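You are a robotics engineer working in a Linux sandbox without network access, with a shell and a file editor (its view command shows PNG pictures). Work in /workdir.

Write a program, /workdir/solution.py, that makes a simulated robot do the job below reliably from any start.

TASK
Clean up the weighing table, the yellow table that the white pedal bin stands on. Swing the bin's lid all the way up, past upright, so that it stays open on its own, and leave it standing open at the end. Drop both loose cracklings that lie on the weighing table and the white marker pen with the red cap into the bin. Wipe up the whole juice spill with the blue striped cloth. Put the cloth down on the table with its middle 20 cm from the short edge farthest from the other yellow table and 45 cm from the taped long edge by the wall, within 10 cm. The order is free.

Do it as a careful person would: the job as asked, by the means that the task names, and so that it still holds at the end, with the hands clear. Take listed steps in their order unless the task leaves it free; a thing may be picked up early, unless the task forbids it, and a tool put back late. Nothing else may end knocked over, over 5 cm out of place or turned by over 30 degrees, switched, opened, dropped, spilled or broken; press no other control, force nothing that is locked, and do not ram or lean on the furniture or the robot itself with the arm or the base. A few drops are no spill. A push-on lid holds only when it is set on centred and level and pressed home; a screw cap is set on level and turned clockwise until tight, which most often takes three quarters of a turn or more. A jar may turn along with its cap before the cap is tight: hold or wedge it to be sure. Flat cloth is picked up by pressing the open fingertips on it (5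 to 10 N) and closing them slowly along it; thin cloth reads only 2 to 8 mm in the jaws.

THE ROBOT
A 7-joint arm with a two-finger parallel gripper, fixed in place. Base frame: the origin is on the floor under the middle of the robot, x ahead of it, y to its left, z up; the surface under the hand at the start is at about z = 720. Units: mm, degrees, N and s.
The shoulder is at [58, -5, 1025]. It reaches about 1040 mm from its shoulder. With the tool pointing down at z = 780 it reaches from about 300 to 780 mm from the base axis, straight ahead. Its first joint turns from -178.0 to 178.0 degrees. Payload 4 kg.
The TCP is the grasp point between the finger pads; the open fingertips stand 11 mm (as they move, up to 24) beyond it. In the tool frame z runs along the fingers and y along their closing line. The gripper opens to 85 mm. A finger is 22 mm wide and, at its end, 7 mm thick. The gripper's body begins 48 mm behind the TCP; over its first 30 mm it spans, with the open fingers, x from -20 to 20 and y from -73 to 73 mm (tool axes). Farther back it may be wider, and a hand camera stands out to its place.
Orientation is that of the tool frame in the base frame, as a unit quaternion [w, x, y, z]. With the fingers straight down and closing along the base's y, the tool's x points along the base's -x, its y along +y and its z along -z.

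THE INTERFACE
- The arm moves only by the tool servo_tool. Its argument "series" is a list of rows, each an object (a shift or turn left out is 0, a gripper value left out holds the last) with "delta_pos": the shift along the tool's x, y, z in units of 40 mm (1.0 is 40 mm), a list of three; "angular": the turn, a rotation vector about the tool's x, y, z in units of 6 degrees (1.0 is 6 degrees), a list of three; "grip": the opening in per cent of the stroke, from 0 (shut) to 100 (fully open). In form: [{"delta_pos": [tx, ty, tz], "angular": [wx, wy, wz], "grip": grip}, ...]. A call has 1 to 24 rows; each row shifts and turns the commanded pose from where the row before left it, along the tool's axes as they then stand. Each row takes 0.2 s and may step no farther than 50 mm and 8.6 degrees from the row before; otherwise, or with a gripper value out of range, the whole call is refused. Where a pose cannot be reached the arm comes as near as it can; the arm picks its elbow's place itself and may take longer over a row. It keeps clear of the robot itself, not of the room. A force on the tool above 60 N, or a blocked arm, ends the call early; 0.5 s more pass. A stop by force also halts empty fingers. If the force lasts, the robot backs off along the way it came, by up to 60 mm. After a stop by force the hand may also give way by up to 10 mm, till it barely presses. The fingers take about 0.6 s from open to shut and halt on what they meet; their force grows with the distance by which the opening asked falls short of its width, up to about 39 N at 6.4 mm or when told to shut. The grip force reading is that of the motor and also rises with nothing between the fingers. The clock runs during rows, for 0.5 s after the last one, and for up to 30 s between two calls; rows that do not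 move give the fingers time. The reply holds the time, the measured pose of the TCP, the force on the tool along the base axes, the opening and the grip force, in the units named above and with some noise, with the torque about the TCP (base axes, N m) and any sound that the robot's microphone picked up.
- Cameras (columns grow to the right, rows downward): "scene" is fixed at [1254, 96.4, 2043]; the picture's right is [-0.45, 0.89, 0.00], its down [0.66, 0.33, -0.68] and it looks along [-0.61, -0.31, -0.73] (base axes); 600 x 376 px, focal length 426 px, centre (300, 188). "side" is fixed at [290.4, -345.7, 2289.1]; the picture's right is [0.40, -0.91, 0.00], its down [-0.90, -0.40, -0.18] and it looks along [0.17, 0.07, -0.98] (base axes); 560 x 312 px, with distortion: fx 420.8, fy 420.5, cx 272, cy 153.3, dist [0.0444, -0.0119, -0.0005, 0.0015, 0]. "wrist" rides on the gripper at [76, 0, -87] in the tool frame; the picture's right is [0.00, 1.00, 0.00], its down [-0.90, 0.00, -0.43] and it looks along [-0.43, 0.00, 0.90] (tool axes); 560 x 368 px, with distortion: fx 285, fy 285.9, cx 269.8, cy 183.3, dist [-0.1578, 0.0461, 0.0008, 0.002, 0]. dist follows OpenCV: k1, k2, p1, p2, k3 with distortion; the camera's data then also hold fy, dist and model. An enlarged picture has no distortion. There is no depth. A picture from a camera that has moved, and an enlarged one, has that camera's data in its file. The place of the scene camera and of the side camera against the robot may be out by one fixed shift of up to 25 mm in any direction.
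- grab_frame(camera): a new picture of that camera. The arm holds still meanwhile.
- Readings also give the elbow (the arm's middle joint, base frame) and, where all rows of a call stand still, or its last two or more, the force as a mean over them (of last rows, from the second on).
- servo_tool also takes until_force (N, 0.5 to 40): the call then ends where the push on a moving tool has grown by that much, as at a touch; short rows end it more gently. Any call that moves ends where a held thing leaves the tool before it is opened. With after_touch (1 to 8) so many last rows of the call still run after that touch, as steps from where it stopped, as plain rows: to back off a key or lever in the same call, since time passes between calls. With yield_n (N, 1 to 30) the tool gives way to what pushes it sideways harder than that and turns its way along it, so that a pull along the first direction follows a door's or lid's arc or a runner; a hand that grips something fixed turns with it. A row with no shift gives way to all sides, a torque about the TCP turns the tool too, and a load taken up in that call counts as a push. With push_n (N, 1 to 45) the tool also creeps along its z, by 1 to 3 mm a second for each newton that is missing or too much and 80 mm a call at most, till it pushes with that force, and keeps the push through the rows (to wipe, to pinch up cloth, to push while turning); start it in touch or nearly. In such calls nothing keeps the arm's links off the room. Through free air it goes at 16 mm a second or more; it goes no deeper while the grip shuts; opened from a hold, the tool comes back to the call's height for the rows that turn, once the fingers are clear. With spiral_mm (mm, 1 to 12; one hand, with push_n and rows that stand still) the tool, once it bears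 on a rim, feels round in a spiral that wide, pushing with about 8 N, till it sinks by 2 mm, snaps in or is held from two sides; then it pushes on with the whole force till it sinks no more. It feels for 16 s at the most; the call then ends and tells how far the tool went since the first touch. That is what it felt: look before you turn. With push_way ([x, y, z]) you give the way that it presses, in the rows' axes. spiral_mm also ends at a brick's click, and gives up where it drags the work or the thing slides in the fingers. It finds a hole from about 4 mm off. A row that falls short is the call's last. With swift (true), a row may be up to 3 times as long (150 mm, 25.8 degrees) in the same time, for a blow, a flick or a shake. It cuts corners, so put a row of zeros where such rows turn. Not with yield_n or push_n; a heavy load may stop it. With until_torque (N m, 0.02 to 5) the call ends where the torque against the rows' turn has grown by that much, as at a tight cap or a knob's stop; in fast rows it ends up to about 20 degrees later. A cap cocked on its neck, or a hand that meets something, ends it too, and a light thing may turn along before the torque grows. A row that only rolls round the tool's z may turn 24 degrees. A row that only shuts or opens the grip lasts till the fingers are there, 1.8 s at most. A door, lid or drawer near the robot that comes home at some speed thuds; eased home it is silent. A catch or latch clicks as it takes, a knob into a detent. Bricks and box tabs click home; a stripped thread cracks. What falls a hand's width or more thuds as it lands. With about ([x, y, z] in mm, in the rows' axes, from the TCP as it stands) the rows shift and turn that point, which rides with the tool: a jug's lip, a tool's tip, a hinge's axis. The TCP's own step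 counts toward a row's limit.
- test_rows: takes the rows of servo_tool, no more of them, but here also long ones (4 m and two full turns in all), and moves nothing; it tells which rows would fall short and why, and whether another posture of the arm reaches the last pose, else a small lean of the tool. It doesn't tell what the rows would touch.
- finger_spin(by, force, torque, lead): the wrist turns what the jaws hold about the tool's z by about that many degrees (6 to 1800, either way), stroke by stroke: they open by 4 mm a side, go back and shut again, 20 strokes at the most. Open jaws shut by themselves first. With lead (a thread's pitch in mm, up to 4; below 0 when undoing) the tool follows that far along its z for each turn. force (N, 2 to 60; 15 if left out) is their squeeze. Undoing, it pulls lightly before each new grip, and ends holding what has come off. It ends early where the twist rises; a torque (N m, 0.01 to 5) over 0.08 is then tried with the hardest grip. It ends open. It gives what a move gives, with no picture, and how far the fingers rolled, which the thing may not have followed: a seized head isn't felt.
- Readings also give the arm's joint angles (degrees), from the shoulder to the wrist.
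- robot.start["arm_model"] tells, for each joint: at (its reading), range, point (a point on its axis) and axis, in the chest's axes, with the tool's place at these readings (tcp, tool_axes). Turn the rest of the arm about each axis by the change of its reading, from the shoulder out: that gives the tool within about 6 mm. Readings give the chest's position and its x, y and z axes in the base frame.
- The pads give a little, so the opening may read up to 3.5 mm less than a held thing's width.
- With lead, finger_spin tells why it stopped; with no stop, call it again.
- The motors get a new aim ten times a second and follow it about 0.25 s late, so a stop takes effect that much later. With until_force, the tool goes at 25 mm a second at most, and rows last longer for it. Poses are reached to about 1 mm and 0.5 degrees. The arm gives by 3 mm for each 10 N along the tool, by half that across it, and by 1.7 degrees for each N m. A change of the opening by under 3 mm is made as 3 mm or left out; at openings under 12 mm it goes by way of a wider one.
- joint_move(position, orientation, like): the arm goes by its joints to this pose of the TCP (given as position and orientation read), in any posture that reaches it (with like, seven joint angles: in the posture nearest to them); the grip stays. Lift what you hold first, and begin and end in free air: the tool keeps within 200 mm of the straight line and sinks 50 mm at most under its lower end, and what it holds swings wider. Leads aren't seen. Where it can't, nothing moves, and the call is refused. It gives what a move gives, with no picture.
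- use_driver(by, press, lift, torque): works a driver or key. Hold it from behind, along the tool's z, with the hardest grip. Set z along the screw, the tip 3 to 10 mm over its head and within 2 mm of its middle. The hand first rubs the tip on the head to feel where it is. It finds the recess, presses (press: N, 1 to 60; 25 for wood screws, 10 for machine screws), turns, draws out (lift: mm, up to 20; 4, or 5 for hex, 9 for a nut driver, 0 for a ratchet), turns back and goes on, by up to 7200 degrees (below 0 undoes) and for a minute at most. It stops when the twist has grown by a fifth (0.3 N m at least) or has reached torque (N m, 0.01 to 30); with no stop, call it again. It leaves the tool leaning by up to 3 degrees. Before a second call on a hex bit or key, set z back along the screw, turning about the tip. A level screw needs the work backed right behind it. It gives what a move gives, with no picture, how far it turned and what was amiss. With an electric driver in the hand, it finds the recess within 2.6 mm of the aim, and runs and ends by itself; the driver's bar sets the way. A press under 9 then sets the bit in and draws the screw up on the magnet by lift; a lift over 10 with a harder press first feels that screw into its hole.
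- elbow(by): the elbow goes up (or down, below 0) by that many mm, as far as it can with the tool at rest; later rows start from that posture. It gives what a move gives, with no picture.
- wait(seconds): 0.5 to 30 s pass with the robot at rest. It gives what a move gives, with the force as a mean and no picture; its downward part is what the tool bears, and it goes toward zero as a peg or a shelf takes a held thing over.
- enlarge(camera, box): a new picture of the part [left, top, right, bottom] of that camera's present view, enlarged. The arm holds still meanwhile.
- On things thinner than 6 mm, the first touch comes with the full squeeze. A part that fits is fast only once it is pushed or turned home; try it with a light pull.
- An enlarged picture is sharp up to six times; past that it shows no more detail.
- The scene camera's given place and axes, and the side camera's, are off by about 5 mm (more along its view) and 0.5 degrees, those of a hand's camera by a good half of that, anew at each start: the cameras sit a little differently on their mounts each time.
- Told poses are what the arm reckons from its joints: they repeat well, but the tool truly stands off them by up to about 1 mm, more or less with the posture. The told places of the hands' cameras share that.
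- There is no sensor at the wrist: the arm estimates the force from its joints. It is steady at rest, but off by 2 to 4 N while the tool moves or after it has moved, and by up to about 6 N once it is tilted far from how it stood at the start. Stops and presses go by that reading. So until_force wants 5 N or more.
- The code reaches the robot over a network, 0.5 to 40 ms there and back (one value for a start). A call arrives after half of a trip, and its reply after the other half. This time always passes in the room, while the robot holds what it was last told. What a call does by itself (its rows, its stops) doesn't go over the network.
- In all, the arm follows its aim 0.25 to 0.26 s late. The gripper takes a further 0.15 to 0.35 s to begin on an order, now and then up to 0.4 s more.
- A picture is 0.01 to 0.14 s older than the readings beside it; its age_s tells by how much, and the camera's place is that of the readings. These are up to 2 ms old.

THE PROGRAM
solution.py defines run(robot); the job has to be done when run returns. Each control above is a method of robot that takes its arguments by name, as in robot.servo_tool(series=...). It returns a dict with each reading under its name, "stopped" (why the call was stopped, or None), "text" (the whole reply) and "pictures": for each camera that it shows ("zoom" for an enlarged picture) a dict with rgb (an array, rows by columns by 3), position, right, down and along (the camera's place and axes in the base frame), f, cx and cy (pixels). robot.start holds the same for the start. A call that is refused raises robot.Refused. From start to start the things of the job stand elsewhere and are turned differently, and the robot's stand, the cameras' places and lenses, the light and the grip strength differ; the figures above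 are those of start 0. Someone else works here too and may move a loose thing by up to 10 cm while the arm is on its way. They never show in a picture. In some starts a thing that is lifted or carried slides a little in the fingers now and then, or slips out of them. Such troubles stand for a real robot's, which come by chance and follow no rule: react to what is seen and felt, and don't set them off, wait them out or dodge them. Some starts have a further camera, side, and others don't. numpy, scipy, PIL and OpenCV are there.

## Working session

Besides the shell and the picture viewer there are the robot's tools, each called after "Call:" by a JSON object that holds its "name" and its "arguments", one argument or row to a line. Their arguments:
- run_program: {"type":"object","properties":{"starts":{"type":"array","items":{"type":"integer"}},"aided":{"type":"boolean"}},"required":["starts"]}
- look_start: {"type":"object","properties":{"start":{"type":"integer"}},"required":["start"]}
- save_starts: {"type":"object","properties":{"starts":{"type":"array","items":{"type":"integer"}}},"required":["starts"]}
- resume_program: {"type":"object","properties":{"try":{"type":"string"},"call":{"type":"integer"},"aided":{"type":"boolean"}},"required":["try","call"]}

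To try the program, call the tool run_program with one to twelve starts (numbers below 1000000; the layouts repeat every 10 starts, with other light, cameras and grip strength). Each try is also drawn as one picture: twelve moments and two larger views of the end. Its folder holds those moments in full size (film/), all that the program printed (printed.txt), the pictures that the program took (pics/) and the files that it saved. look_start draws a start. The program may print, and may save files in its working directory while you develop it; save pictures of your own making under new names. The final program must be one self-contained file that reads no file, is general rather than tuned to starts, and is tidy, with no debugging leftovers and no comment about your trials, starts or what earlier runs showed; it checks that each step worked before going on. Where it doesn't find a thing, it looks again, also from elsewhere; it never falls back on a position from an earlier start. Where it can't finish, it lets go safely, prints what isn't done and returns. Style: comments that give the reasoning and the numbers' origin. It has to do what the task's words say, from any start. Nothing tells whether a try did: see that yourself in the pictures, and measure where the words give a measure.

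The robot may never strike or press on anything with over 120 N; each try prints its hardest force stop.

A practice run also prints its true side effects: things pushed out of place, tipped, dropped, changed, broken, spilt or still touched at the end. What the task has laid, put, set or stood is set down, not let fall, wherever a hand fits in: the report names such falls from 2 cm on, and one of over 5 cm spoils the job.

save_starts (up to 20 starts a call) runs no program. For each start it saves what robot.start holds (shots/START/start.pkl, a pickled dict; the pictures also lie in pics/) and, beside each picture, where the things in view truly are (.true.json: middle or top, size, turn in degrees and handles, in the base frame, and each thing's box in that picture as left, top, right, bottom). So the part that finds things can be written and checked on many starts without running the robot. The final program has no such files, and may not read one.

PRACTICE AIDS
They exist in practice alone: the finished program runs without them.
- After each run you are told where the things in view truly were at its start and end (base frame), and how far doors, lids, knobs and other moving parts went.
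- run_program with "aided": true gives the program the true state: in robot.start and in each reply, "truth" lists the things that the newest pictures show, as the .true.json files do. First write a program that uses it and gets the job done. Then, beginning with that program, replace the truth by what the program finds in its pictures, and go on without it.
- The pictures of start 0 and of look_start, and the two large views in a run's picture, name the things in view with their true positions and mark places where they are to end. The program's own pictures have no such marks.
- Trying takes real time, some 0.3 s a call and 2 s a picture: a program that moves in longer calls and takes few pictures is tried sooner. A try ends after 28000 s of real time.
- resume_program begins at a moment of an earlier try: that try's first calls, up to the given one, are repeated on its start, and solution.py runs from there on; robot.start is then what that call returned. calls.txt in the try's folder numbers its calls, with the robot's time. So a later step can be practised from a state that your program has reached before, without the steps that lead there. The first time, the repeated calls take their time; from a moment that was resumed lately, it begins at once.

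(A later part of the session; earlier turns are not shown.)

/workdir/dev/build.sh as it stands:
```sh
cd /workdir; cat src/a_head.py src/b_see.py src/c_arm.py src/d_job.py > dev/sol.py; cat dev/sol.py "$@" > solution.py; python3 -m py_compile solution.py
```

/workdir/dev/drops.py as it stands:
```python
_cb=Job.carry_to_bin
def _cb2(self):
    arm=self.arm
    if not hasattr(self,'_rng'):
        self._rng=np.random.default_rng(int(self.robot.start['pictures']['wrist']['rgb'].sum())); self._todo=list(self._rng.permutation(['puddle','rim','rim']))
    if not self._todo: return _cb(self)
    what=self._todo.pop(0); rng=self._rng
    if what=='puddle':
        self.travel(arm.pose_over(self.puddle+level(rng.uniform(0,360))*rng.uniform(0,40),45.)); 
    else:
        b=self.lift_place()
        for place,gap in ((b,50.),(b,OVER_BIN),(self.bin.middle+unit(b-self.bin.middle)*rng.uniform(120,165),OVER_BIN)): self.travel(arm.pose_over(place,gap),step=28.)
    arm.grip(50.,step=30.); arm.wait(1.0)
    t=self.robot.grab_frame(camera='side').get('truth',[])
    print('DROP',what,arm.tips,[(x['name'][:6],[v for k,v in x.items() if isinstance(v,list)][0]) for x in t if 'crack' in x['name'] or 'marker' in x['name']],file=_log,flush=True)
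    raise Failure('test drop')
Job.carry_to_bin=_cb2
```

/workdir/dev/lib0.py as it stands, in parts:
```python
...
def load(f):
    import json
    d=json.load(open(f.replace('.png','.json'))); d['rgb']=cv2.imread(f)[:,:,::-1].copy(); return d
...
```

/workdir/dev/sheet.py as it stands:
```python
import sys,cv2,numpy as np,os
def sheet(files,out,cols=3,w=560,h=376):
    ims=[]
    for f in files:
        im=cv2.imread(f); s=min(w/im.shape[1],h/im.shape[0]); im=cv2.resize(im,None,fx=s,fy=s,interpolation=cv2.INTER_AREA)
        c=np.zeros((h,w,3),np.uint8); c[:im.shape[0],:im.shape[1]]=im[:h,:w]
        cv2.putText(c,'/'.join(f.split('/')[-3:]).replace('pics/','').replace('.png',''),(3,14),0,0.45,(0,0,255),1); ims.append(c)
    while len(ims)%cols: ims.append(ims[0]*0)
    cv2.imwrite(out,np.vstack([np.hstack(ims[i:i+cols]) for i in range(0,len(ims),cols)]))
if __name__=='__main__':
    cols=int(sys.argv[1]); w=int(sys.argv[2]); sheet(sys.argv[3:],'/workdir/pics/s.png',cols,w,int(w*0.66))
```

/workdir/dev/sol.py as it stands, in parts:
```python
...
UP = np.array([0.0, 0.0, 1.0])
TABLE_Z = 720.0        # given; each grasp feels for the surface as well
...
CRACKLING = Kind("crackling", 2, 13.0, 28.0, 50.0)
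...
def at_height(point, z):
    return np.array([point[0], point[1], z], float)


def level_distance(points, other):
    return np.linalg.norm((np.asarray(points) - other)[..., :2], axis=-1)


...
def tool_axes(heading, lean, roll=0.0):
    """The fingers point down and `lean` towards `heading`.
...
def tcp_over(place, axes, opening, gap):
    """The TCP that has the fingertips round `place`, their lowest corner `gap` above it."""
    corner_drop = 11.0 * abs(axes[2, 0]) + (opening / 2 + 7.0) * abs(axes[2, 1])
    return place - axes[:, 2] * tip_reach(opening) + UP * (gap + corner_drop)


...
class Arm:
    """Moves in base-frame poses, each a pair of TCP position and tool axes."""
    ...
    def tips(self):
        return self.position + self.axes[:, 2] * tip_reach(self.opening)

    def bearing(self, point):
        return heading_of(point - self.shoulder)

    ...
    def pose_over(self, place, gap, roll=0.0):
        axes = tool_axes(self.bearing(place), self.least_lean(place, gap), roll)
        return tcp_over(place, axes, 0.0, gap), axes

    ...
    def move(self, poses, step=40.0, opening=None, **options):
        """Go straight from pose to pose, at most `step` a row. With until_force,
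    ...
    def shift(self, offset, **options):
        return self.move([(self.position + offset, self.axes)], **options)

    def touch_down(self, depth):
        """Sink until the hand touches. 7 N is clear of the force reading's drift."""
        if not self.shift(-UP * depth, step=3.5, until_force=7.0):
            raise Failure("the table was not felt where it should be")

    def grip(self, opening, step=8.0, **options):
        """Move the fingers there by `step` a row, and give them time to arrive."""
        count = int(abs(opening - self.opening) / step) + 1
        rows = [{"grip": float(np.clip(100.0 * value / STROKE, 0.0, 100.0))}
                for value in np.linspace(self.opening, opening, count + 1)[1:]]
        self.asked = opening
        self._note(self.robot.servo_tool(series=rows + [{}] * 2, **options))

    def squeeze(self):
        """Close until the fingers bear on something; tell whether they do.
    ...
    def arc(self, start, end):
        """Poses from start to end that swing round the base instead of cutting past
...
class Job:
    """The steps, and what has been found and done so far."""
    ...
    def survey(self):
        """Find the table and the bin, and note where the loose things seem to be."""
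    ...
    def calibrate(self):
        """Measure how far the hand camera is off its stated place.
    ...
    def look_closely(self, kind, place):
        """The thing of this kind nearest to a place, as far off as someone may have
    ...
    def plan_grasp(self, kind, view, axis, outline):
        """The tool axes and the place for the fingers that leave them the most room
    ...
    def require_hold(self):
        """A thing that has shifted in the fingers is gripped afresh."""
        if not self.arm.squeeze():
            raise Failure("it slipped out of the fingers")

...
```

Call:
{"name": "resume_program", "arguments": {
  "try": "030_start55",
  "call": 46
}}

```text
start 55: the program ran to its end; ended at 84 s after 10 calls; force stops 0; side effects: none; picture: runs/036_start55/film.png
truly, at the start (base frame, mm): pedal bin lid middle [499.0, -469.0, 1083.0], turned to -0.0 degrees (shut 0.0, open 94.0); pork crackling middle [304.0, 79.0, 727.0], turned 3.0 degrees; pedal bin middle [500.0, -470.0, 892.0], turned -135.0 degrees; pork crackling middle [276.0, -207.0, 726.0], turned -88.0 degrees; marker pen middle [340.0, 170.0, 729.0], turned -180.0 degrees; dish cloth middle [599.0, -49.0, 721.0], its own corners [[775.0, -185.0, 721.0], [735.0, 116.0, 721.0], [433.0, 81.0, 721.0], [473.0, -219.0, 721.0]], 100% lying open; weighing table top [630.0, -300.0, 720.0], turned 90.0 degrees
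truly, at the end (base frame, mm): pedal bin lid middle [605.0, -575.0, 1194.0], turned to 94.0 degrees (shut 0.0, open 94.0); pork crackling middle [304.0, 79.0, 727.0], turned 3.0 degrees; pedal bin middle [500.0, -470.0, 892.0], turned -135.0 degrees; pork crackling middle [276.0, -208.0, 726.0], turned -88.0 degrees; marker pen middle [340.0, 170.0, 729.0], turned -180.0 degrees; dish cloth middle [599.0, -49.0, 721.0], its own corners [[775.0, -185.0, 721.0], [735.0, 116.0, 721.0], [433.0, 81.0, 721.0], [473.0, -219.0, 721.0]], 100% lying open; weighing table top [630.0, -300.0, 720.0], turned 90.0 degrees; flat pouch middle [381.0, -235.0, 722.0]; pedal middle [394.0, -364.0, 759.0], turned to -0.0 degrees (shut 0.0, open 6.0); filled pouch middle [38.0, -517.0, 730.0], turned 47.0 degrees; filled pouch middle [-12.0, -472.0, 730.0], turned 46.0 degrees; filled pouch middle [-63.0, -425.0, 730.0], turned 45.0 degrees; filled pouch middle [87.0, -566.0, 730.0], turned 48.0 degrees; filled pouch middle [-44.0, -476.0, 601.0], turned 138.0 degrees; filled pouch middle [54.0, -568.0, 601.0], turned 137.0 degrees
truly, parts that move: pedal bin lid turns from 0 (shut) to 94 (open) degrees: -0 at the start, -0 to 94 on the way, 94 at the end; pedal turns from 0 (shut) to 6 (open) degrees: -0 at the start, -0 to -0 on the way, -0 at the end
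start tips 1.1 w 24.9 G 8.6 F [-0.1, 1.6, 3.4]
up tips 3.0 w 23.7 G 5.2 F [0.5, 1.4, 1.8]
stopped in row 1: the held thing left the tool; the commanded pose is now the measured one
up tips 7.6 w 21.9 G 0.1 F [0.9, 0.5, -0.8]
up tips 19.7 w 21.9 G 0.0 F [-0.7, 0.1, -0.5]
up tips 44.5 w 21.9 G 0.1 F [0.1, 1.7, -0.7]
```

Call:
{"name": "resume_program", "arguments": {
  "try": "030_start50",
  "call": 47
}}

```text
start 50: the program ran to its end; ended at 84 s after 10 calls; force stops 0; side effects: none; picture: runs/037_start50/film.png
truly, at the start (base frame, mm): pedal bin lid middle [599.0, -469.0, 1083.0], turned to -0.0 degrees (shut 0.0, open 94.0); pork crackling middle [391.0, 116.0, 727.0], turned -168.0 degrees; pedal bin middle [600.0, -470.0, 892.0], turned -135.0 degrees; pork crackling middle [374.0, 5.0, 726.0], turned -81.0 degrees; marker pen middle [440.0, 170.0, 729.0], turned -180.0 degrees; dish cloth middle [699.0, -49.0, 721.0], its own corners [[875.0, -185.0, 721.0], [835.0, 116.0, 721.0], [533.0, 81.0, 721.0], [573.0, -219.0, 721.0]], 100% lying open; weighing table top [730.0, -300.0, 720.0], turned 90.0 degrees
truly, at the end (base frame, mm): pedal bin lid middle [705.0, -575.0, 1194.0], turned to 94.0 degrees (shut 0.0, open 94.0); pork crackling middle [391.0, 116.0, 727.0], turned -168.0 degrees; pedal bin middle [600.0, -470.0, 892.0], turned -135.0 degrees; pork crackling middle [373.0, 5.0, 726.0], turned -81.0 degrees; marker pen middle [440.0, 170.0, 729.0], turned -180.0 degrees; dish cloth middle [699.0, -49.0, 721.0], its own corners [[875.0, -185.0, 721.0], [835.0, 116.0, 721.0], [533.0, 81.0, 721.0], [573.0, -219.0, 721.0]], 100% lying open; weighing table top [730.0, -300.0, 720.0], turned 90.0 degrees;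 flat pouch middle [481.0, -235.0, 722.0]; pedal middle [494.0, -364.0, 759.0], turned to -0.0 degrees (shut 0.0, open 6.0)
truly, parts that move: pedal bin lid turns from 0 (shut) to 94 (open) degrees: -0 at the start, -0 to 94 on the way, 94 at the end; pedal turns from 0 (shut) to 6 (open) degrees: -0 at the start, -0 to -0 on the way, -0 at the end
start tips 2.4 w 23.2 G 19.7 F [0.1, 0.0, 7.5]
up tips 3.9 w 22.0 G 16.3 F [1.1, -0.4, 3.5]
up tips 8.2 w 28.0 G 0.1 F [0.6, -2.4, 1.1]
stopped in row 1: the held thing left the tool; the commanded pose is now the measured one
up tips 12.4 w 18.5 G 0.0 F [0.4, -1.7, 1.3]
up tips 37.2 w 18.5 G 0.0 F [-0.6, -1.0, 0.9]
```

```bash
cd /workdir && python3 dev/sheet.py 5 300 $(for d in $(ls -d runs/* | tail -2); do ls $d/pics/*zoom.png; done)
```

```text
(no output)
```

View /workdir/pics/s.png

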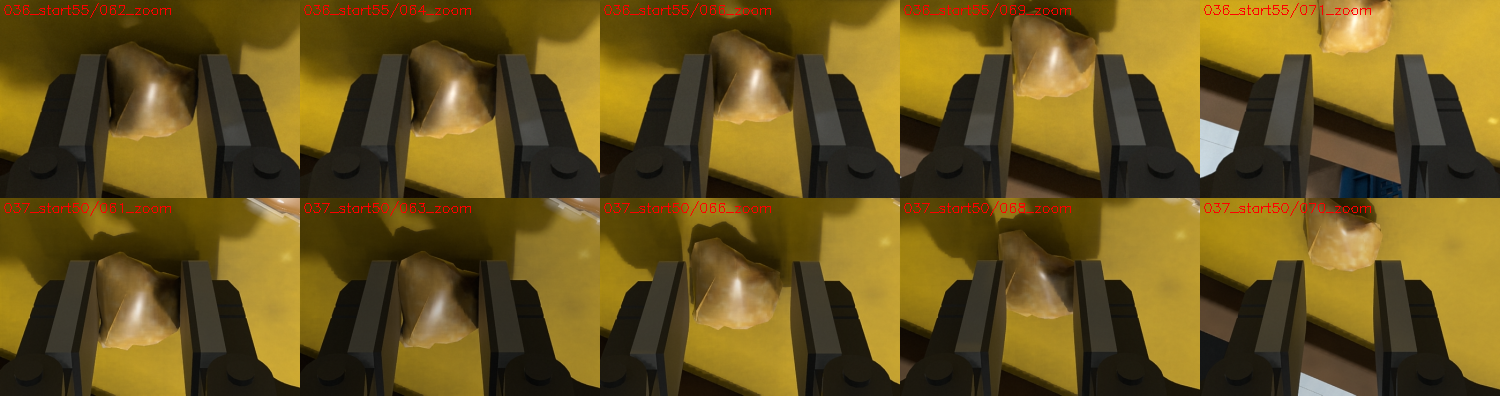

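```bash
cd /workdir && cat > dev/e14.py <<'EOF'

np.set_printoptions(precision=1, suppress=True, linewidth=200)
def run(robot):
    arm=Arm(robot); kind=CRACKLING
    def where(near):
        t=robot.grab_frame(camera='wrist')['truth']
        t=t['things'] if isinstance(t,dict) else t
        ps=[np.array(x['middle']) for x in t if 'crackling' in x['name']]
        return at_height(min(ps,key=lambda p:level_distance(p,near)),TABLE_Z)
    for place in PLACES:
        place=at_height(place,720.)
        arm.move(arm.arc((arm.position,arm.axes),arm.pose_over(place,100.)),opening=50.)
        res={g:[] for g in GAPS}
        for roll in range(-80,91,15):
            for gap in GAPS:
                place=where(place)
                axes=tool_axes(arm.bearing(place),0,roll)
                arm.move([(tcp_over(place,axes,50.,30.),axes),(tcp_over(place,axes,50.,6.),axes)],step=15.)
                arm.touch_down(16.)
                arm.move([(tcp_over(place, axes, kind.width - 3.0, gap), axes)])
                arm.grip(32.); arm.squeeze()
                s='%.1f/%.0f/%.0f'%(arm.tips[2]-720,arm.reply['grasp_force'],arm.reply['force'][2]); w=arm.opening
                try:
                    arm.shift(UP*24,step=12.); ok=arm.reply['grasp_force']>5
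                except Failure: ok=False
                res[gap].append(('' if ok else 'X')+('~' if ok and abs(w-arm.opening)>0.7 else '')+s)
                if ok: arm.move([(tcp_over(place,axes,25.,1.5),axes)],step=8.)
                arm.grip(50.,step=20.); arm.move([(tcp_over(place,axes,50.,30.),axes)],step=15.)
        for g in GAPS: print(g,' '.join(res[g]))
        arm.shift(UP*80)
GAPS=(0.3,-1.2); PLACES=[(374,5),(391,116)]
EOF
sh dev/build.sh dev/e14.py
```

```text
(no output)
```

Call:
{"name": "resume_program", "arguments": {
  "try": "030_start50",
  "call": 37,
  "aided": true
}}

```text
start 50: the program crashed; ended at 69 s after 2 calls; force stops 0; side effects: none; picture: runs/038_start50/film.png
truly, at the start (base frame, mm): pedal bin lid middle [599.0, -469.0, 1083.0], turned to -0.0 degrees (shut 0.0, open 94.0); pork crackling middle [391.0, 116.0, 727.0], turned -168.0 degrees; pedal bin middle [600.0, -470.0, 892.0], turned -135.0 degrees; pork crackling middle [374.0, 5.0, 726.0], turned -81.0 degrees; marker pen middle [440.0, 170.0, 729.0], turned -180.0 degrees; dish cloth middle [699.0, -49.0, 721.0], its own corners [[875.0, -185.0, 721.0], [835.0, 116.0, 721.0], [533.0, 81.0, 721.0], [573.0, -219.0, 721.0]], 100% lying open; weighing table top [730.0, -300.0, 720.0], turned 90.0 degrees
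truly, at the end (base frame, mm): pedal bin lid middle [705.0, -575.0, 1194.0], turned to 94.0 degrees (shut 0.0, open 94.0); pork crackling middle [391.0, 116.0, 727.0], turned -168.0 degrees; pedal bin middle [600.0, -470.0, 892.0], turned -135.0 degrees; pork crackling middle [374.0, 5.0, 726.0], turned -81.0 degrees; marker pen middle [440.0, 170.0, 729.0], turned -180.0 degrees; dish cloth middle [699.0, -49.0, 721.0], its own corners [[875.0, -185.0, 721.0], [835.0, 116.0, 721.0], [533.0, 81.0, 721.0], [573.0, -219.0, 721.0]], 100% lying open; weighing table top [730.0, -300.0, 720.0], turned 90.0 degrees; flat pouch middle [481.0, -235.0, 722.0]; pedal middle [494.0, -364.0, 759.0], turned to -0.0 degrees (shut 0.0, open 6.0)
truly, parts that move: pedal bin lid turns from 0 (shut) to 94 (open) degrees: -0 at the start, -0 to 94 on the way, 94 at the end; pedal turns from 0 (shut) to 6 (open) degrees: -0 at the start, -0 to -0 on the way, -0 at the end
Traceback (most recent call last):
  File "solution.py", line 1482, in run
    place=where(place)
  File "solution.py", line 1474, in where
    ps=[np.array(x['middle']) for x in t if 'crackling' in x['name']]
                 ~^^^^^^^^^^
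KeyError: 'middle'
```

```bash
cd /workdir && python3 -c "
import json;d=json.load(open('shots/0/pics/000_scene.true.json'));print(d.keys() if isinstance(d,dict) else '');print([x for x in (d['things'] if isinstance(d,dict) else d) if 'crack' in x['name']][:1])"; grep -n "truth" dev/drops.py | head -3
```

```text
dict_keys(['time_s', 'things'])
[{'name': 'pork crackling', 'centre': [391.0, 116.0, 727.0], 'size': [27.0, 28.0, 13.0], 'yaw': -168.0, 'tilt': 0, 'foot_top_z': [720.0, 733.0], 'box': [411, 281, 420, 288]}]
14:    t=self.robot.grab_frame(camera='side').get('truth',[])
```

```bash
cd /workdir && sed -i "s/x\['middle'\]/x['centre']/" dev/e14.py && sh dev/build.sh dev/e14.py
```

```text
(no output)
```

Call:
{"name": "resume_program", "arguments": {
  "try": "030_start50",
  "call": 37,
  "aided": true
}}

```text
start 50: the program ran to its end; ended at 781 s after 581 calls; force stops 0; side effects: none; picture: runs/039_start50/film.png
truly, at the start (base frame, mm): pedal bin lid middle [599.0, -469.0, 1083.0], turned to -0.0 degrees (shut 0.0, open 94.0); pork crackling middle [391.0, 116.0, 727.0], turned -168.0 degrees; pedal bin middle [600.0, -470.0, 892.0], turned -135.0 degrees; pork crackling middle [374.0, 5.0, 726.0], turned -81.0 degrees; marker pen middle [440.0, 170.0, 729.0], turned -180.0 degrees; dish cloth middle [699.0, -49.0, 721.0], its own corners [[875.0, -185.0, 721.0], [835.0, 116.0, 721.0], [533.0, 81.0, 721.0], [573.0, -219.0, 721.0]], 100% lying open; weighing table top [730.0, -300.0, 720.0], turned 90.0 degrees
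truly, at the end (base frame, mm): pedal bin lid middle [705.0, -575.0, 1194.0], turned to 94.0 degrees (shut 0.0, open 94.0); pork crackling middle [427.0, 110.0, 725.0], turned -12.0 degrees; pedal bin middle [600.0, -470.0, 892.0], turned -135.0 degrees; pork crackling middle [379.0, -4.0, 725.0], turned 118.0 degrees; marker pen middle [440.0, 170.0, 729.0], turned -180.0 degrees; dish cloth middle [699.0, -49.0, 721.0], its own corners [[875.0, -185.0, 721.0], [835.0, 116.0, 721.0], [533.0, 81.0, 721.0], [573.0, -219.0, 721.0]], 100% lying open; weighing table top [730.0, -300.0, 720.0], turned 90.0 degrees; flat pouch middle [481.0, -235.0, 722.0]
truly, parts that move: pedal bin lid turns from 0 (shut) to 94 (open) degrees: -0 at the start, -0 to 94 on the way, 94 at the end; pedal turns from 0 (shut) to 6 (open) degrees: -0 at the start, -0 to -0 on the way, -0 at the end
0.3 0.0/20/2 1.1/10/-0 0.2/22/2 0.1/22/1 0.4/9/0 0.8/20/2 0.2/9/2 1.0/9/3 1.1/20/4 0.4/19/1 0.8/18/1 0.9/20/1
-1.2 0.1/21/4 0.1/11/4 0.2/20/4 0.1/12/4 0.1/12/4 0.0/19/5 0.1/10/6 0.1/8/4 0.2/20/5 0.2/17/7 0.1/16/5 0.4/20/4
0.3 1.0/14/3 0.0/13/1 0.4/18/1 0.2/19/2 0.3/20/2 0.7/13/1 0.6/20/1 0.8/12/3 0.2/13/1 0.2/15/-1 0.7/18/1 0.8/14/1
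-1.2 0.2/15/7 0.1/13/7 0.1/15/8 0.1/20/7 0.3/22/4 0.0/10/5 0.0/20/4 0.1/11/5 0.3/12/3 0.1/12/4 0.3/17/2 0.4/16/5
```

```bash
cd /workdir && cat > dev/e12.py <<'EOF'

np.set_printoptions(precision=1, suppress=True, linewidth=200)
def run(robot):
    arm=Arm(robot); kind=CRACKLING
    axes=arm.axes; place=at_height(arm.tips,TABLE_Z)
    def say(t): print(t,'tips %.1f'%(arm.tips[2]-720),'w',arm.opening,'G',arm.reply['grasp_force'],'F',arm.reply['force'][2])
    print('was set at gap %.1f'%(arm.position[2]-tcp_over(place,axes,25.,0.)[2]))
    for gap in (0.8,-1.0):
        arm.move([(tcp_over(place, axes, kind.width - 3.0, gap), axes)])
        arm.grip(32.); arm.squeeze(); say('%.1f squeezed'%gap)
        try: arm.shift(UP*45,step=12.); say('HELD'); return
        except Failure as e: print(e)
        arm.grip(50.,step=20.); arm.move([(tcp_over(place, axes, 50., 6.), axes)],step=15.)
EOF
sh dev/build.sh dev/e12.py
```

```text
(no output)
```

Call:
{"name": "resume_program", "arguments": {
  "try": "030_start50",
  "call": 42
}}

```text
start 50: the program crashed; ended at 73 s after 0 calls; force stops 0; side effects: none; picture: runs/040_start50/film.png
truly, at the start (base frame, mm): pedal bin lid middle [599.0, -469.0, 1083.0], turned to -0.0 degrees (shut 0.0, open 94.0); pork crackling middle [391.0, 116.0, 727.0], turned -168.0 degrees; pedal bin middle [600.0, -470.0, 892.0], turned -135.0 degrees; pork crackling middle [374.0, 5.0, 726.0], turned -81.0 degrees; marker pen middle [440.0, 170.0, 729.0], turned -180.0 degrees; dish cloth middle [699.0, -49.0, 721.0], its own corners [[875.0, -185.0, 721.0], [835.0, 116.0, 721.0], [533.0, 81.0, 721.0], [573.0, -219.0, 721.0]], 100% lying open; weighing table top [730.0, -300.0, 720.0], turned 90.0 degrees
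truly, at the end (base frame, mm): pedal bin lid middle [705.0, -575.0, 1194.0], turned to 94.0 degrees (shut 0.0, open 94.0); pork crackling middle [391.0, 116.0, 727.0], turned -168.0 degrees; pedal bin middle [600.0, -470.0, 892.0], turned -135.0 degrees; pork crackling middle [374.0, 5.0, 726.0], turned -81.0 degrees; marker pen middle [440.0, 170.0, 729.0], turned -180.0 degrees; dish cloth middle [699.0, -49.0, 721.0], its own corners [[875.0, -185.0, 721.0], [835.0, 116.0, 721.0], [533.0, 81.0, 721.0], [573.0, -219.0, 721.0]], 100% lying open; weighing table top [730.0, -300.0, 720.0], turned 90.0 degrees; flat pouch middle [481.0, -235.0, 722.0]; pedal middle [494.0, -364.0, 759.0], turned to -0.0 degrees (shut 0.0, open 6.0)
truly, parts that move: pedal bin lid turns from 0 (shut) to 94 (open) degrees: -0 at the start, -0 to 94 on the way, 94 at the end; pedal turns from 0 (shut) to 6 (open) degrees: -0 at the start, -0 to -0 on the way, -0 at the end
Traceback (most recent call last):
  File "solution.py", line 1470, in run
    arm=Arm(robot); kind=CRACKLING
  File "solution.py", line 621, in __init__
    self.colour_gains = self._white_balance(View(robot.start["pictures"]["wrist"]))
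                                                 ~~~~~~~~~~~~~~~~~~~~~~~^^^^^^^^^
KeyError: 'wrist'
```

Call:
{"name": "resume_program", "arguments": {
  "try": "030_start55",
  "call": 55
}}

```text
start 55: the program crashed; ended at 92 s after 0 calls; force stops 0; side effects: none; picture: runs/041_start55/film.png
truly, at the start (base frame, mm): pedal bin lid middle [499.0, -469.0, 1083.0], turned to -0.0 degrees (shut 0.0, open 94.0); pork crackling middle [304.0, 79.0, 727.0], turned 3.0 degrees; pedal bin middle [500.0, -470.0, 892.0], turned -135.0 degrees; pork crackling middle [276.0, -207.0, 726.0], turned -88.0 degrees; marker pen middle [340.0, 170.0, 729.0], turned -180.0 degrees; dish cloth middle [599.0, -49.0, 721.0], its own corners [[775.0, -185.0, 721.0], [735.0, 116.0, 721.0], [433.0, 81.0, 721.0], [473.0, -219.0, 721.0]], 100% lying open; weighing table top [630.0, -300.0, 720.0], turned 90.0 degrees
truly, at the end (base frame, mm): pedal bin lid middle [605.0, -575.0, 1194.0], turned to 94.0 degrees (shut 0.0, open 94.0); pork crackling middle [304.0, 79.0, 727.0], turned 3.0 degrees; pedal bin middle [500.0, -470.0, 892.0], turned -135.0 degrees; pork crackling middle [274.0, -206.0, 726.0], turned -90.0 degrees; marker pen middle [340.0, 170.0, 729.0], turned -180.0 degrees; dish cloth middle [599.0, -49.0, 721.0], its own corners [[775.0, -185.0, 721.0], [735.0, 116.0, 721.0], [433.0, 81.0, 721.0], [473.0, -219.0, 721.0]], 100% lying open; weighing table top [630.0, -300.0, 720.0], turned 90.0 degrees; flat pouch middle [381.0, -235.0, 722.0]; pedal middle [394.0, -364.0, 759.0], turned to -0.0 degrees (shut 0.0, open 6.0); filled pouch middle [38.0, -517.0, 730.0], turned 47.0 degrees; filled pouch middle [-12.0, -472.0, 730.0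], turned 46.0 degrees; filled pouch middle [-63.0, -425.0, 730.0], turned 45.0 degrees; filled pouch middle [87.0, -566.0, 730.0], turned 48.0 degrees; filled pouch middle [-44.0, -476.0, 601.0], turned 138.0 degrees; filled pouch middle [54.0, -568.0, 601.0], turned 137.0 degrees
truly, parts that move: pedal bin lid turns from 0 (shut) to 94 (open) degrees: -0 at the start, -0 to 94 on the way, 94 at the end; pedal turns from 0 (shut) to 6 (open) degrees: -0 at the start, -0 to -0 on the way, -0 at the end
Traceback (most recent call last):
  File "solution.py", line 1470, in run
    arm=Arm(robot); kind=CRACKLING
  File "solution.py", line 621, in __init__
    self.colour_gains = self._white_balance(View(robot.start["pictures"]["wrist"]))
                                                 ~~~~~~~~~~~~~~~~~~~~~~~^^^^^^^^^
KeyError: 'wrist'
```

```bash
cd /workdir && sed -i "s/^    arm=Arm(robot); kind=CRACKLING/    robot.start['pictures']=robot.grab_frame(camera='wrist')['pictures']; arm=Arm(robot); kind=CRACKLING/" dev/e12.py && sh dev/build.sh dev/e12.py
```

```text
(no output)
```

Call:
{"name": "resume_program", "arguments": {
  "try": "030_start50",
  "call": 42
}}

```text
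start 50: the program ran to its end; ended at 87 s after 12 calls; force stops 0; side effects: crackling is still touched; picture: runs/042_start50/film.png
truly, at the start (base frame, mm): pedal bin lid middle [599.0, -469.0, 1083.0], turned to -0.0 degrees (shut 0.0, open 94.0); pork crackling middle [391.0, 116.0, 727.0], turned -168.0 degrees; pedal bin middle [600.0, -470.0, 892.0], turned -135.0 degrees; pork crackling middle [374.0, 5.0, 726.0], turned -81.0 degrees; marker pen middle [440.0, 170.0, 729.0], turned -180.0 degrees; dish cloth middle [699.0, -49.0, 721.0], its own corners [[875.0, -185.0, 721.0], [835.0, 116.0, 721.0], [533.0, 81.0, 721.0], [573.0, -219.0, 721.0]], 100% lying open; weighing table top [730.0, -300.0, 720.0], turned 90.0 degrees
truly, at the end (base frame, mm): pedal bin lid middle [705.0, -575.0, 1194.0], turned to 94.0 degrees (shut 0.0, open 94.0); pork crackling middle [391.0, 116.0, 727.0], turned -168.0 degrees; pedal bin middle [600.0, -470.0, 892.0], turned -135.0 degrees; pork crackling middle [370.0, 2.0, 779.0], turned -125.0 degrees; marker pen middle [440.0, 170.0, 729.0], turned -180.0 degrees; dish cloth middle [699.0, -49.0, 721.0], its own corners [[875.0, -185.0, 721.0], [835.0, 116.0, 721.0], [533.0, 81.0, 721.0], [573.0, -219.0, 721.0]], 100% lying open; weighing table top [730.0, -300.0, 720.0], turned 90.0 degrees; flat pouch middle [481.0, -235.0, 722.0]; pedal middle [494.0, -364.0, 759.0], turned to -0.0 degrees (shut 0.0, open 6.0)
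truly, parts that move: pedal bin lid turns from 0 (shut) to 94 (open) degrees: -0 at the start, -0 to 94 on the way, 94 at the end; pedal turns from 0 (shut) to 6 (open) degrees: -0 at the start, -0 to -0 on the way, -0 at the end
was set at gap 0.3
0.8 squeezed tips 0.1 w 11.2 G 24.0 F 1.8
HELD tips 45.2 w 11.2 G 24.1 F 1.0
```

Call:
{"name": "resume_program", "arguments": {
  "try": "030_start55",
  "call": 55
}}

```text
start 55: the program ran to its end; ended at 100 s after 7 calls; force stops 0; side effects: crackling is still touched; picture: runs/043_start55/film.png
truly, at the start (base frame, mm): pedal bin lid middle [499.0, -469.0, 1083.0], turned to -0.0 degrees (shut 0.0, open 94.0); pork crackling middle [304.0, 79.0, 727.0], turned 3.0 degrees; pedal bin middle [500.0, -470.0, 892.0], turned -135.0 degrees; pork crackling middle [276.0, -207.0, 726.0], turned -88.0 degrees; marker pen middle [340.0, 170.0, 729.0], turned -180.0 degrees; dish cloth middle [599.0, -49.0, 721.0], its own corners [[775.0, -185.0, 721.0], [735.0, 116.0, 721.0], [433.0, 81.0, 721.0], [473.0, -219.0, 721.0]], 100% lying open; weighing table top [630.0, -300.0, 720.0], turned 90.0 degrees
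truly, at the end (base frame, mm): pedal bin lid middle [605.0, -575.0, 1194.0], turned to 94.0 degrees (shut 0.0, open 94.0); pork crackling middle [304.0, 79.0, 727.0], turned 3.0 degrees; pedal bin middle [500.0, -470.0, 892.0], turned -135.0 degrees; pork crackling middle [275.0, -206.0, 770.0], turned -89.0 degrees; marker pen middle [340.0, 170.0, 729.0], turned -180.0 degrees; dish cloth middle [599.0, -49.0, 721.0], its own corners [[775.0, -185.0, 721.0], [735.0, 116.0, 721.0], [433.0, 81.0, 721.0], [473.0, -219.0, 721.0]], 100% lying open; weighing table top [630.0, -300.0, 720.0], turned 90.0 degrees; flat pouch middle [381.0, -235.0, 722.0]; pedal middle [394.0, -364.0, 759.0], turned to -0.0 degrees (shut 0.0, open 6.0); filled pouch middle [38.0, -517.0, 730.0], turned 47.0 degrees; filled pouch middle [-12.0, -472.0, 730.0], turned 46.0 degrees; filled pouch middle [-63.0, -425.0, 730.0], turned 45.0 degrees; filled pouch middle [87.0, -566.0, 730.0], turned 48.0 degrees; filled pouch middle [-44.0, -476.0, 601.0], turned 138.0 degrees; filled pouch middle [54.0, -568.0, 601.0], turned 137.0 degrees
truly, parts that move: pedal bin lid turns from 0 (shut) to 94 (open) degrees: -0 at the start, -0 to 94 on the way, 94 at the end; pedal turns from 0 (shut) to 6 (open) degrees: -0 at the start, -0 to -0 on the way, -0 at the end
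was set at gap -0.6
0.8 squeezed tips 1.8 w 26.4 G 12.5 F 0.2
HELD tips 46.0 w 26.4 G 12.6 F -0.9
```

```bash
cd /workdir && cat > dev/e14.py <<'EOF'

def run(robot):
    job=Job(robot); arm=job.arm; kind=CRACKLING
    job.survey(); job.calibrate()
    log=open('grasps.txt','w'); n=int(abs(job.hints[kind][0][1]))
    for place in job.hints[kind][:2]:
        for i in range(12):
            gap=(-1.2,0.0,1.2)[(n+i)%3]
            found=job.look_closely(kind,place)
            if not found: break
            axes,place=job.plan_grasp(kind,*found)
            arm.move(arm.arc((arm.position,arm.axes),(tcp_over(place, axes, 0.0, 70.0), axes)))
            arm.move([(tcp_over(place, axes, 50., 10.0), axes)], step=15.0, opening=50.)
            t=robot.grab_frame(camera='wrist')['truth']; t=t['things'] if isinstance(t,dict) else t
            t=min([x for x in t if 'crackling' in x['name']],key=lambda x:level_distance(np.array(x['centre']),place))
            arm.touch_down(20.)
            surface = arm.position[2] - tcp_over(place, axes, arm.opening, 0.0)[2]
            if surface>2.: arm.shift(UP*60); break
            arm.move([(tcp_over(place, axes, kind.width - 3.0, gap), axes)])
            got=arm.position[2]-tcp_over(place,axes,25.,0.)[2]
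            arm.grip(32.); arm.squeeze(); w=arm.opening
            s='%.1f %.1f %.1f %.0f %.0f'%(got,arm.tips[2]-720,w,arm.reply['grasp_force'],arm.reply['force'][2])
            res='ok'
            try:
                res='lift'; arm.shift(UP*20,step=12.); job.require_hold()
                res='carry'; p=arm.position; arm.move([(p+job.table.across*90,axes),(p,axes)]*3,step=28.); job.require_hold()
                res='ok' if abs(w-arm.opening)<0.7 else 'creep'
                arm.move([(tcp_over(place,axes,25.,max(got,0)+1.0),axes)],step=8.)
            except Failure: pass
            print(i,gap,res,s,t['tilt'],t['size'],file=log,flush=True)
            arm.grip(50.,step=20.); arm.shift(UP*40)
EOF
sh dev/build.sh dev/e14.py
```

```text
(no output)
```

Call:
{"name": "run_program", "arguments": {
  "starts": [50,52,53,55,57,59],
  "aided": true
}}

```text
start 50: the program ran to its end; ended at 616 s after 418 calls; force stops 0; side effects: bin lid was not taken as far as it goes; picture: runs/044_start50/film.png
truly, at the start (base frame, mm): pedal bin lid middle [599.0, -469.0, 1083.0], turned to -0.0 degrees (shut 0.0, open 94.0); pork crackling middle [391.0, 116.0, 727.0], turned -168.0 degrees; pedal bin middle [600.0, -470.0, 892.0], turned -135.0 degrees; pork crackling middle [374.0, 5.0, 726.0], turned -81.0 degrees; marker pen middle [440.0, 170.0, 729.0], turned -180.0 degrees; dish cloth middle [699.0, -49.0, 721.0], its own corners [[875.0, -185.0, 721.0], [835.0, 116.0, 721.0], [533.0, 81.0, 721.0], [573.0, -219.0, 721.0]], 100% lying open; weighing table top [730.0, -300.0, 720.0], turned 90.0 degrees
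truly, at the end (base frame, mm): pedal bin lid middle [599.0, -469.0, 1083.0], turned to -0.0 degrees (shut 0.0, open 94.0); pork crackling middle [393.0, 119.0, 727.0], turned -174.0 degrees; pedal bin middle [600.0, -470.0, 892.0], turned -135.0 degrees; pork crackling middle [359.0, 11.0, 726.0], turned -76.0 degrees; marker pen middle [440.0, 170.0, 729.0], turned -180.0 degrees; dish cloth middle [699.0, -49.0, 721.0], its own corners [[875.0, -185.0, 721.0], [835.0, 116.0, 721.0], [533.0, 81.0, 721.0], [573.0, -219.0, 721.0]], 100% lying open; weighing table top [730.0, -300.0, 720.0], turned 90.0 degrees; flat pouch middle [481.0, -235.0, 722.0]
truly, parts that move: pedal bin lid turns from 0 (shut) to 94 (open) degrees: -0 at the start, -0 to -0 on the way, -0 at the end; pedal turns from 0 (shut) to 6 (open) degrees: -0 at the start, -0 to -0 on the way, -0 at the end

start 52: the program ran to its end; ended at 585 s after 400 calls; force stops 0; side effects: bin lid was not taken as far as it goes; picture: runs/044_start52/film.png
truly, at the start (base frame, mm): pedal bin lid middle [549.0, -469.0, 1083.0], turned to -0.0 degrees (shut 0.0, open 94.0); pork crackling middle [306.0, 132.0, 727.0], turned 3.0 degrees; pedal bin middle [550.0, -470.0, 892.0], turned -135.0 degrees; pork crackling middle [390.0, -109.0, 726.0], turned -170.0 degrees; marker pen middle [390.0, 170.0, 729.0], turned -180.0 degrees; dish cloth middle [649.0, -49.0, 721.0], its own corners [[825.0, -185.0, 721.0], [785.0, 116.0, 721.0], [483.0, 81.0, 721.0], [523.0, -219.0, 721.0]], 100% lying open; weighing table top [680.0, -300.0, 720.0], turned 90.0 degrees
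truly, at the end (base frame, mm): pedal bin lid middle [549.0, -469.0, 1083.0], turned to -0.0 degrees (shut 0.0, open 94.0); pork crackling middle [356.0, 119.0, 725.0], turned -9.0 degrees; pedal bin middle [550.0, -470.0, 892.0], turned -135.0 degrees; pork crackling middle [391.0, -104.0, 726.0], turned -169.0 degrees; marker pen middle [390.0, 170.0, 729.0], turned -180.0 degrees; dish cloth middle [649.0, -49.0, 721.0], its own corners [[825.0, -185.0, 721.0], [785.0, 116.0, 721.0], [483.0, 81.0, 721.0], [523.0, -219.0, 721.0]], 100% lying open; weighing table top [680.0, -300.0, 720.0], turned 90.0 degrees; flat pouch middle [431.0, -235.0, 722.0]; pedal middle [444.0, -364.0, 759.0], turned to -0.0 degrees (shut 0.0, open 6.0)
truly, parts that move: pedal bin lid turns from 0 (shut) to 94 (open) degrees: -0 at the start, -0 to -0 on the way, -0 at the end; pedal turns from 0 (shut) to 6 (open) degrees: -0 at the start, -0 to -0 on the way, -0 at the end

start 53: the program ran to its end; ended at 627 s after 405 calls; force stops 0; side effects: bin lid was not taken as far as it goes; picture: runs/044_start53/film.png
truly, at the start (base frame, mm): pedal bin lid middle [21.0, -685.0, 1083.0], turned to -0.0 degrees (shut 0.0, open 94.0); pork crackling middle [346.0, -46.0, 727.0], turned -20.0 degrees; pedal bin middle [21.0, -686.0, 892.0], turned -180.0 degrees; pork crackling middle [150.0, -229.0, 726.0], turned 61.0 degrees; marker pen middle [361.0, -120.0, 729.0], turned 135.0 degrees; dish cloth middle [389.0, -458.0, 721.0], its own corners [[417.0, -678.0, 721.0], [602.0, -438.0, 721.0], [364.0, -249.0, 721.0], [180.0, -489.0, 721.0]], 100% lying open; weighing table top [233.0, -658.0, 720.0], turned 45.0 degrees
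truly, at the end (base frame, mm): pedal bin lid middle [21.0, -685.0, 1083.0], turned to -0.0 degrees (shut 0.0, open 94.0); pork crackling middle [404.0, -105.0, 725.0], turned 150.0 degrees; pedal bin middle [21.0, -686.0, 892.0], turned -180.0 degrees; pork crackling middle [202.0, -335.0, 725.0], turned -126.0 degrees; marker pen middle [361.0, -120.0, 729.0], turned 135.0 degrees; dish cloth middle [389.0, -458.0, 721.0], its own corners [[417.0, -678.0, 721.0], [602.0, -438.0, 721.0], [364.0, -249.0, 721.0], [180.0, -489.0, 721.0]], 100% lying open; weighing table top [233.0, -658.0, 720.0], turned 45.0 degrees; flat pouch middle [103.0, -435.0, 722.0]
truly, parts that move: pedal bin lid turns from 0 (shut) to 94 (open) degrees: -0 at the start, -0 to -0 on the way, -0 at the end; pedal turns from 0 (shut) to 6 (open) degrees: -0 at the start, -0 to -0 on the way, -0 at the end

start 55: the program ran to its end; ended at 620 s after 411 calls; force stops 0; side effects: bin lid was not taken as far as it goes; picture: runs/044_start55/film.png
truly, at the start (base frame, mm): pedal bin lid middle [499.0, -469.0, 1083.0], turned to -0.0 degrees (shut 0.0, open 94.0); pork crackling middle [304.0, 79.0, 727.0], turned 3.0 degrees; pedal bin middle [500.0, -470.0, 892.0], turned -135.0 degrees; pork crackling middle [276.0, -207.0, 726.0], turned -88.0 degrees; marker pen middle [340.0, 170.0, 729.0], turned -180.0 degrees; dish cloth middle [599.0, -49.0, 721.0], its own corners [[775.0, -185.0, 721.0], [735.0, 116.0, 721.0], [433.0, 81.0, 721.0], [473.0, -219.0, 721.0]], 100% lying open; weighing table top [630.0, -300.0, 720.0], turned 90.0 degrees
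truly, at the end (base frame, mm): pedal bin lid middle [499.0, -469.0, 1083.0], turned to -0.0 degrees (shut 0.0, open 94.0); pork crackling middle [300.0, 58.0, 727.0], turned 29.0 degrees; pedal bin middle [500.0, -470.0, 892.0], turned -135.0 degrees; pork crackling middle [297.0, -205.0, 726.0], turned -109.0 degrees; marker pen middle [340.0, 170.0, 729.0], turned -180.0 degrees; dish cloth middle [599.0, -49.0, 721.0], its own corners [[775.0, -185.0, 721.0], [735.0, 116.0, 721.0], [433.0, 81.0, 721.0], [473.0, -219.0, 721.0]], 100% lying open; weighing table top [630.0, -300.0, 720.0], turned 90.0 degrees; flat pouch middle [381.0, -235.0, 722.0]; pedal middle [394.0, -364.0, 759.0], turned to -0.0 degrees (shut 0.0, open 6.0)
truly, parts that move: pedal bin lid turns from 0 (shut) to 94 (open) degrees: -0 at the start, -0 to -0 on the way, -0 at the end; pedal turns from 0 (shut) to 6 (open) degrees: -0 at the start, -0 to -0 on the way, -0 at the end

start 57: the program ran to its end; ended at 478 s after 315 calls; force stops 0; side effects: bin lid was not taken as far as it goes; picture: runs/044_start57/film.png
truly, at the start (base frame, mm): pedal bin lid middle [499.0, -469.0, 1083.0], turned to -0.0 degrees (shut 0.0, open 94.0); pork crackling middle [353.0, 233.0, 727.0], turned -46.0 degrees; pedal bin middle [500.0, -470.0, 892.0], turned -135.0 degrees; pork crackling middle [275.0, -283.0, 726.0], turned -110.0 degrees; marker pen middle [340.0, 170.0, 729.0], turned -180.0 degrees; dish cloth middle [599.0, -49.0, 721.0], its own corners [[775.0, -185.0, 721.0], [735.0, 116.0, 721.0], [433.0, 81.0, 721.0], [473.0, -219.0, 721.0]], 100% lying open; weighing table top [630.0, -300.0, 720.0], turned 90.0 degrees
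truly, at the end (base frame, mm): pedal bin lid middle [499.0, -469.0, 1083.0], turned to -0.0 degrees (shut 0.0, open 94.0); pork crackling middle [356.0, 233.0, 727.0], turned -48.0 degrees; pedal bin middle [500.0, -470.0, 892.0], turned -135.0 degrees; pork crackling middle [353.0, -272.0, 729.0], turned -106.0 degrees; marker pen middle [340.0, 170.0, 729.0], turned -180.0 degrees; dish cloth middle [599.0, -49.0, 721.0], its own corners [[775.0, -185.0, 721.0], [735.0, 116.0, 721.0], [433.0, 81.0, 721.0], [473.0, -219.0, 721.0]], 100% lying open; weighing table top [630.0, -300.0, 720.0], turned 90.0 degrees
truly, parts that move: pedal bin lid turns from 0 (shut) to 94 (open) degrees: -0 at the start, -0 to -0 on the way, -0 at the end; pedal turns from 0 (shut) to 6 (open) degrees: -0 at the start, -0 to -0 on the way, -0 at the end

start 59: the program ran to its end; ended at 619 s after 415 calls; force stops 0; side effects: bin lid was not taken as far as it goes; picture: runs/044_start59/film.png
truly, at the start (base frame, mm): pedal bin lid middle [499.0, -469.0, 1083.0], turned to -0.0 degrees (shut 0.0, open 94.0); pork crackling middle [285.0, -117.0, 727.0], turned 162.0 degrees; pedal bin middle [500.0, -470.0, 892.0], turned -135.0 degrees; pork crackling middle [275.0, -186.0, 726.0], turned 142.0 degrees; marker pen middle [340.0, 170.0, 729.0], turned -180.0 degrees; dish cloth middle [599.0, -49.0, 721.0], its own corners [[775.0, -185.0, 721.0], [735.0, 116.0, 721.0], [433.0, 81.0, 721.0], [473.0, -219.0, 721.0]], 100% lying open; weighing table top [630.0, -300.0, 720.0], turned 90.0 degrees
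truly, at the end (base frame, mm): pedal bin lid middle [499.0, -469.0, 1083.0], turned to -0.0 degrees (shut 0.0, open 94.0); pork crackling middle [268.0, -129.0, 727.0], turned -168.0 degrees; pedal bin middle [500.0, -470.0, 892.0], turned -135.0 degrees; pork crackling middle [266.0, -201.0, 726.0], turned 141.0 degrees; marker pen middle [340.0, 170.0, 729.0], turned -180.0 degrees; dish cloth middle [599.0, -49.0, 721.0], its own corners [[775.0, -185.0, 721.0], [735.0, 116.0, 721.0], [433.0, 81.0, 721.0], [473.0, -219.0, 721.0]], 100% lying open; weighing table top [630.0, -300.0, 720.0], turned 90.0 degrees; flat pouch middle [381.0, -235.0, 722.0]; pedal middle [394.0, -364.0, 759.0], turned to -0.0 degrees (shut 0.0, open 6.0); filled pouch middle [-12.0, -472.0, 730.0], turned 46.0 degrees; filled pouch middle [38.0, -517.0, 730.0], turned 47.0 degrees; filled pouch middle [-63.0, -425.0, 730.0], turned 45.0 degrees; filled pouch middle [87.0, -566.0, 730.0], turned 48.0 degrees; filled pouch middle [-44.0, -476.0, 601.0], turned 138.0 degrees; filled pouch middle [54.0, -568.0, 601.0], turned 137.0 degrees
truly, parts that move: pedal bin lid turns from 0 (shut) to 94 (open) degrees: -0 at the start, -0 to -0 on the way, -0 at the end; pedal turns from 0 (shut) to 6 (open) degrees: -0 at the start, -0 to -0 on the way, -0 at the end
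```

```bash
cd /workdir && sh dev/build.sh; R=$(ls runs | tail -1 | cut -d_ -f1); cat runs/${R}_*/grasps.txt | awk '{k=$2" "($9<15?"orig":"flip")" "$3; c[k]++} END{for(k in c)print k,c[k]}' | sort; grep -v " ok " runs/${R}_*/grasps.txt | cut -d/ -f2- ; echo edge; cat runs/${R}_*/grasps.txt | awk '$6<16{c[$2]++} END{for(k in c)print k,c[k]}'
```

```text
-1.2 flip carry 1
-1.2 flip creep 2
-1.2 flip ok 8
-1.2 orig carry 3
-1.2 orig creep 1
-1.2 orig lift 3
-1.2 orig ok 28
0.0 flip carry 1
0.0 flip ok 11
0.0 orig carry 3
0.0 orig creep 4
0.0 orig lift 5
0.0 orig ok 22
1.2 flip carry 1
1.2 flip creep 2
1.2 flip lift 2
1.2 flip ok 12
1.2 orig creep 1
1.2 orig lift 5
1.2 orig ok 23
044_start50/grasps.txt:0 0.0 lift 0.1 1.1 23.2 19 3 0 [29.0, 28.0, 12.0]
044_start50/grasps.txt:6 0.0 lift -0.1 2.6 22.5 17 8 1 [29.0, 28.0, 12.0]
044_start50/grasps.txt:7 1.2 creep 1.1 2.1 23.5 21 4 19 [29.0, 28.0, 12.0]
044_start52/grasps.txt:0 -1.2 lift -1.6 0.1 26.8 15 1 0 [27.0, 28.0, 13.0]
044_start52/grasps.txt:2 1.2 lift 1.0 1.5 26.5 14 0 0 [27.0, 28.0, 13.0]
044_start52/grasps.txt:3 -1.2 carry -2.1 0.0 28.1 8 3 0 [27.0, 28.0, 13.0]
044_start52/grasps.txt:8 1.2 creep 1.5 1.5 23.7 17 -2 170 [27.0, 28.0, 13.0]
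044_start52/grasps.txt:2 1.2 lift 1.2 1.5 25.2 8 -3 0 [29.0, 28.0, 12.0]
044_start52/grasps.txt:4 0.0 lift -0.2 2.3 23.1 15 4 0 [29.0, 28.0, 12.0]
044_start52/grasps.txt:8 1.2 lift 1.1 1.5 24.7 8 1 20 [29.0, 28.0, 12.0]
044_start52/grasps.txt:9 -1.2 carry -2.0 0.1 25.2 9 -2 20 [29.0, 28.0, 12.0]
044_start53/grasps.txt:1 0.0 carry -0.1 1.9 25.6 10 -0 0 [29.0, 28.0, 12.0]
044_start53/grasps.txt:7 0.0 lift -0.4 0.4 25.2 11 2 0 [29.0, 28.0, 12.0]
044_start53/grasps.txt:8 1.2 carry 1.0 2.6 23.1 16 5 20 [29.0, 28.0, 12.0]
044_start53/grasps.txt:0 -1.2 carry -1.1 1.3 24.1 19 8 0 [27.0, 28.0, 13.0]
044_start53/grasps.txt:7 0.0 carry -0.0 0.3 25.6 14 0 0 [27.0, 28.0, 13.0]
044_start55/grasps.txt:3 -1.2 carry -1.2 0.2 25.2 9 2 0 [29.0, 28.0, 12.0]
044_start55/grasps.txt:4 0.0 carry -0.5 0.2 25.2 10 2 0 [29.0, 28.0, 12.0]
044_start55/grasps.txt:6 -1.2 creep -1.9 0.1 24.9 10 6 20 [29.0, 28.0, 12.0]
044_start55/grasps.txt:0 -1.2 lift -1.9 1.2 26.4 16 4 0 [27.0, 28.0, 13.0]
044_start55/grasps.txt:2 1.2 lift 1.2 3.2 25.5 13 2 0 [27.0, 28.0, 13.0]
044_start55/grasps.txt:3 -1.2 lift -1.5 0.8 27.9 9 4 0 [27.0, 28.0, 13.0]
044_start55/grasps.txt:8 1.2 creep 1.4 2.6 24.9 8 -1 1 [27.0, 28.0, 13.0]
044_start57/grasps.txt:0 1.2 lift 0.7 2.5 23.1 13 7 0 [29.0, 28.0, 12.0]
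044_start57/grasps.txt:1 -1.2 creep -1.7 0.9 23.9 14 5 20 [29.0, 28.0, 12.0]
044_start57/grasps.txt:3 1.2 lift 1.2 1.7 24.7 8 4 0 [29.0, 28.0, 12.0]
044_start57/grasps.txt:5 0.0 carry -0.5 0.2 25.2 9 2 20 [29.0, 28.0, 12.0]
044_start57/grasps.txt:8 0.0 creep 0.1 0.8 25.5 11 4 0 [27.0, 28.0, 13.0]
044_start59/grasps.txt:0 -1.2 creep -1.1 0.8 24.1 18 4 0 [27.0, 28.0, 13.0]
044_start59/grasps.txt:4 0.0 creep -0.2 0.9 24.1 18 0 0 [27.0, 28.0, 13.0]
044_start59/grasps.txt:7 0.0 creep -0.4 1.5 23.8 19 2 10 [27.0, 28.0, 13.0]
044_start59/grasps.txt:10 0.0 creep 0.1 1.2 23.8 17 -1 10 [27.0, 28.0, 13.0]
044_start59/grasps.txt:1 0.0 lift -0.4 1.9 23.8 18 7 0 [29.0, 28.0, 12.0]
044_start59/grasps.txt:2 1.2 lift 0.7 1.5 25.2 12 4 20 [29.0, 28.0, 12.0]
edge
```

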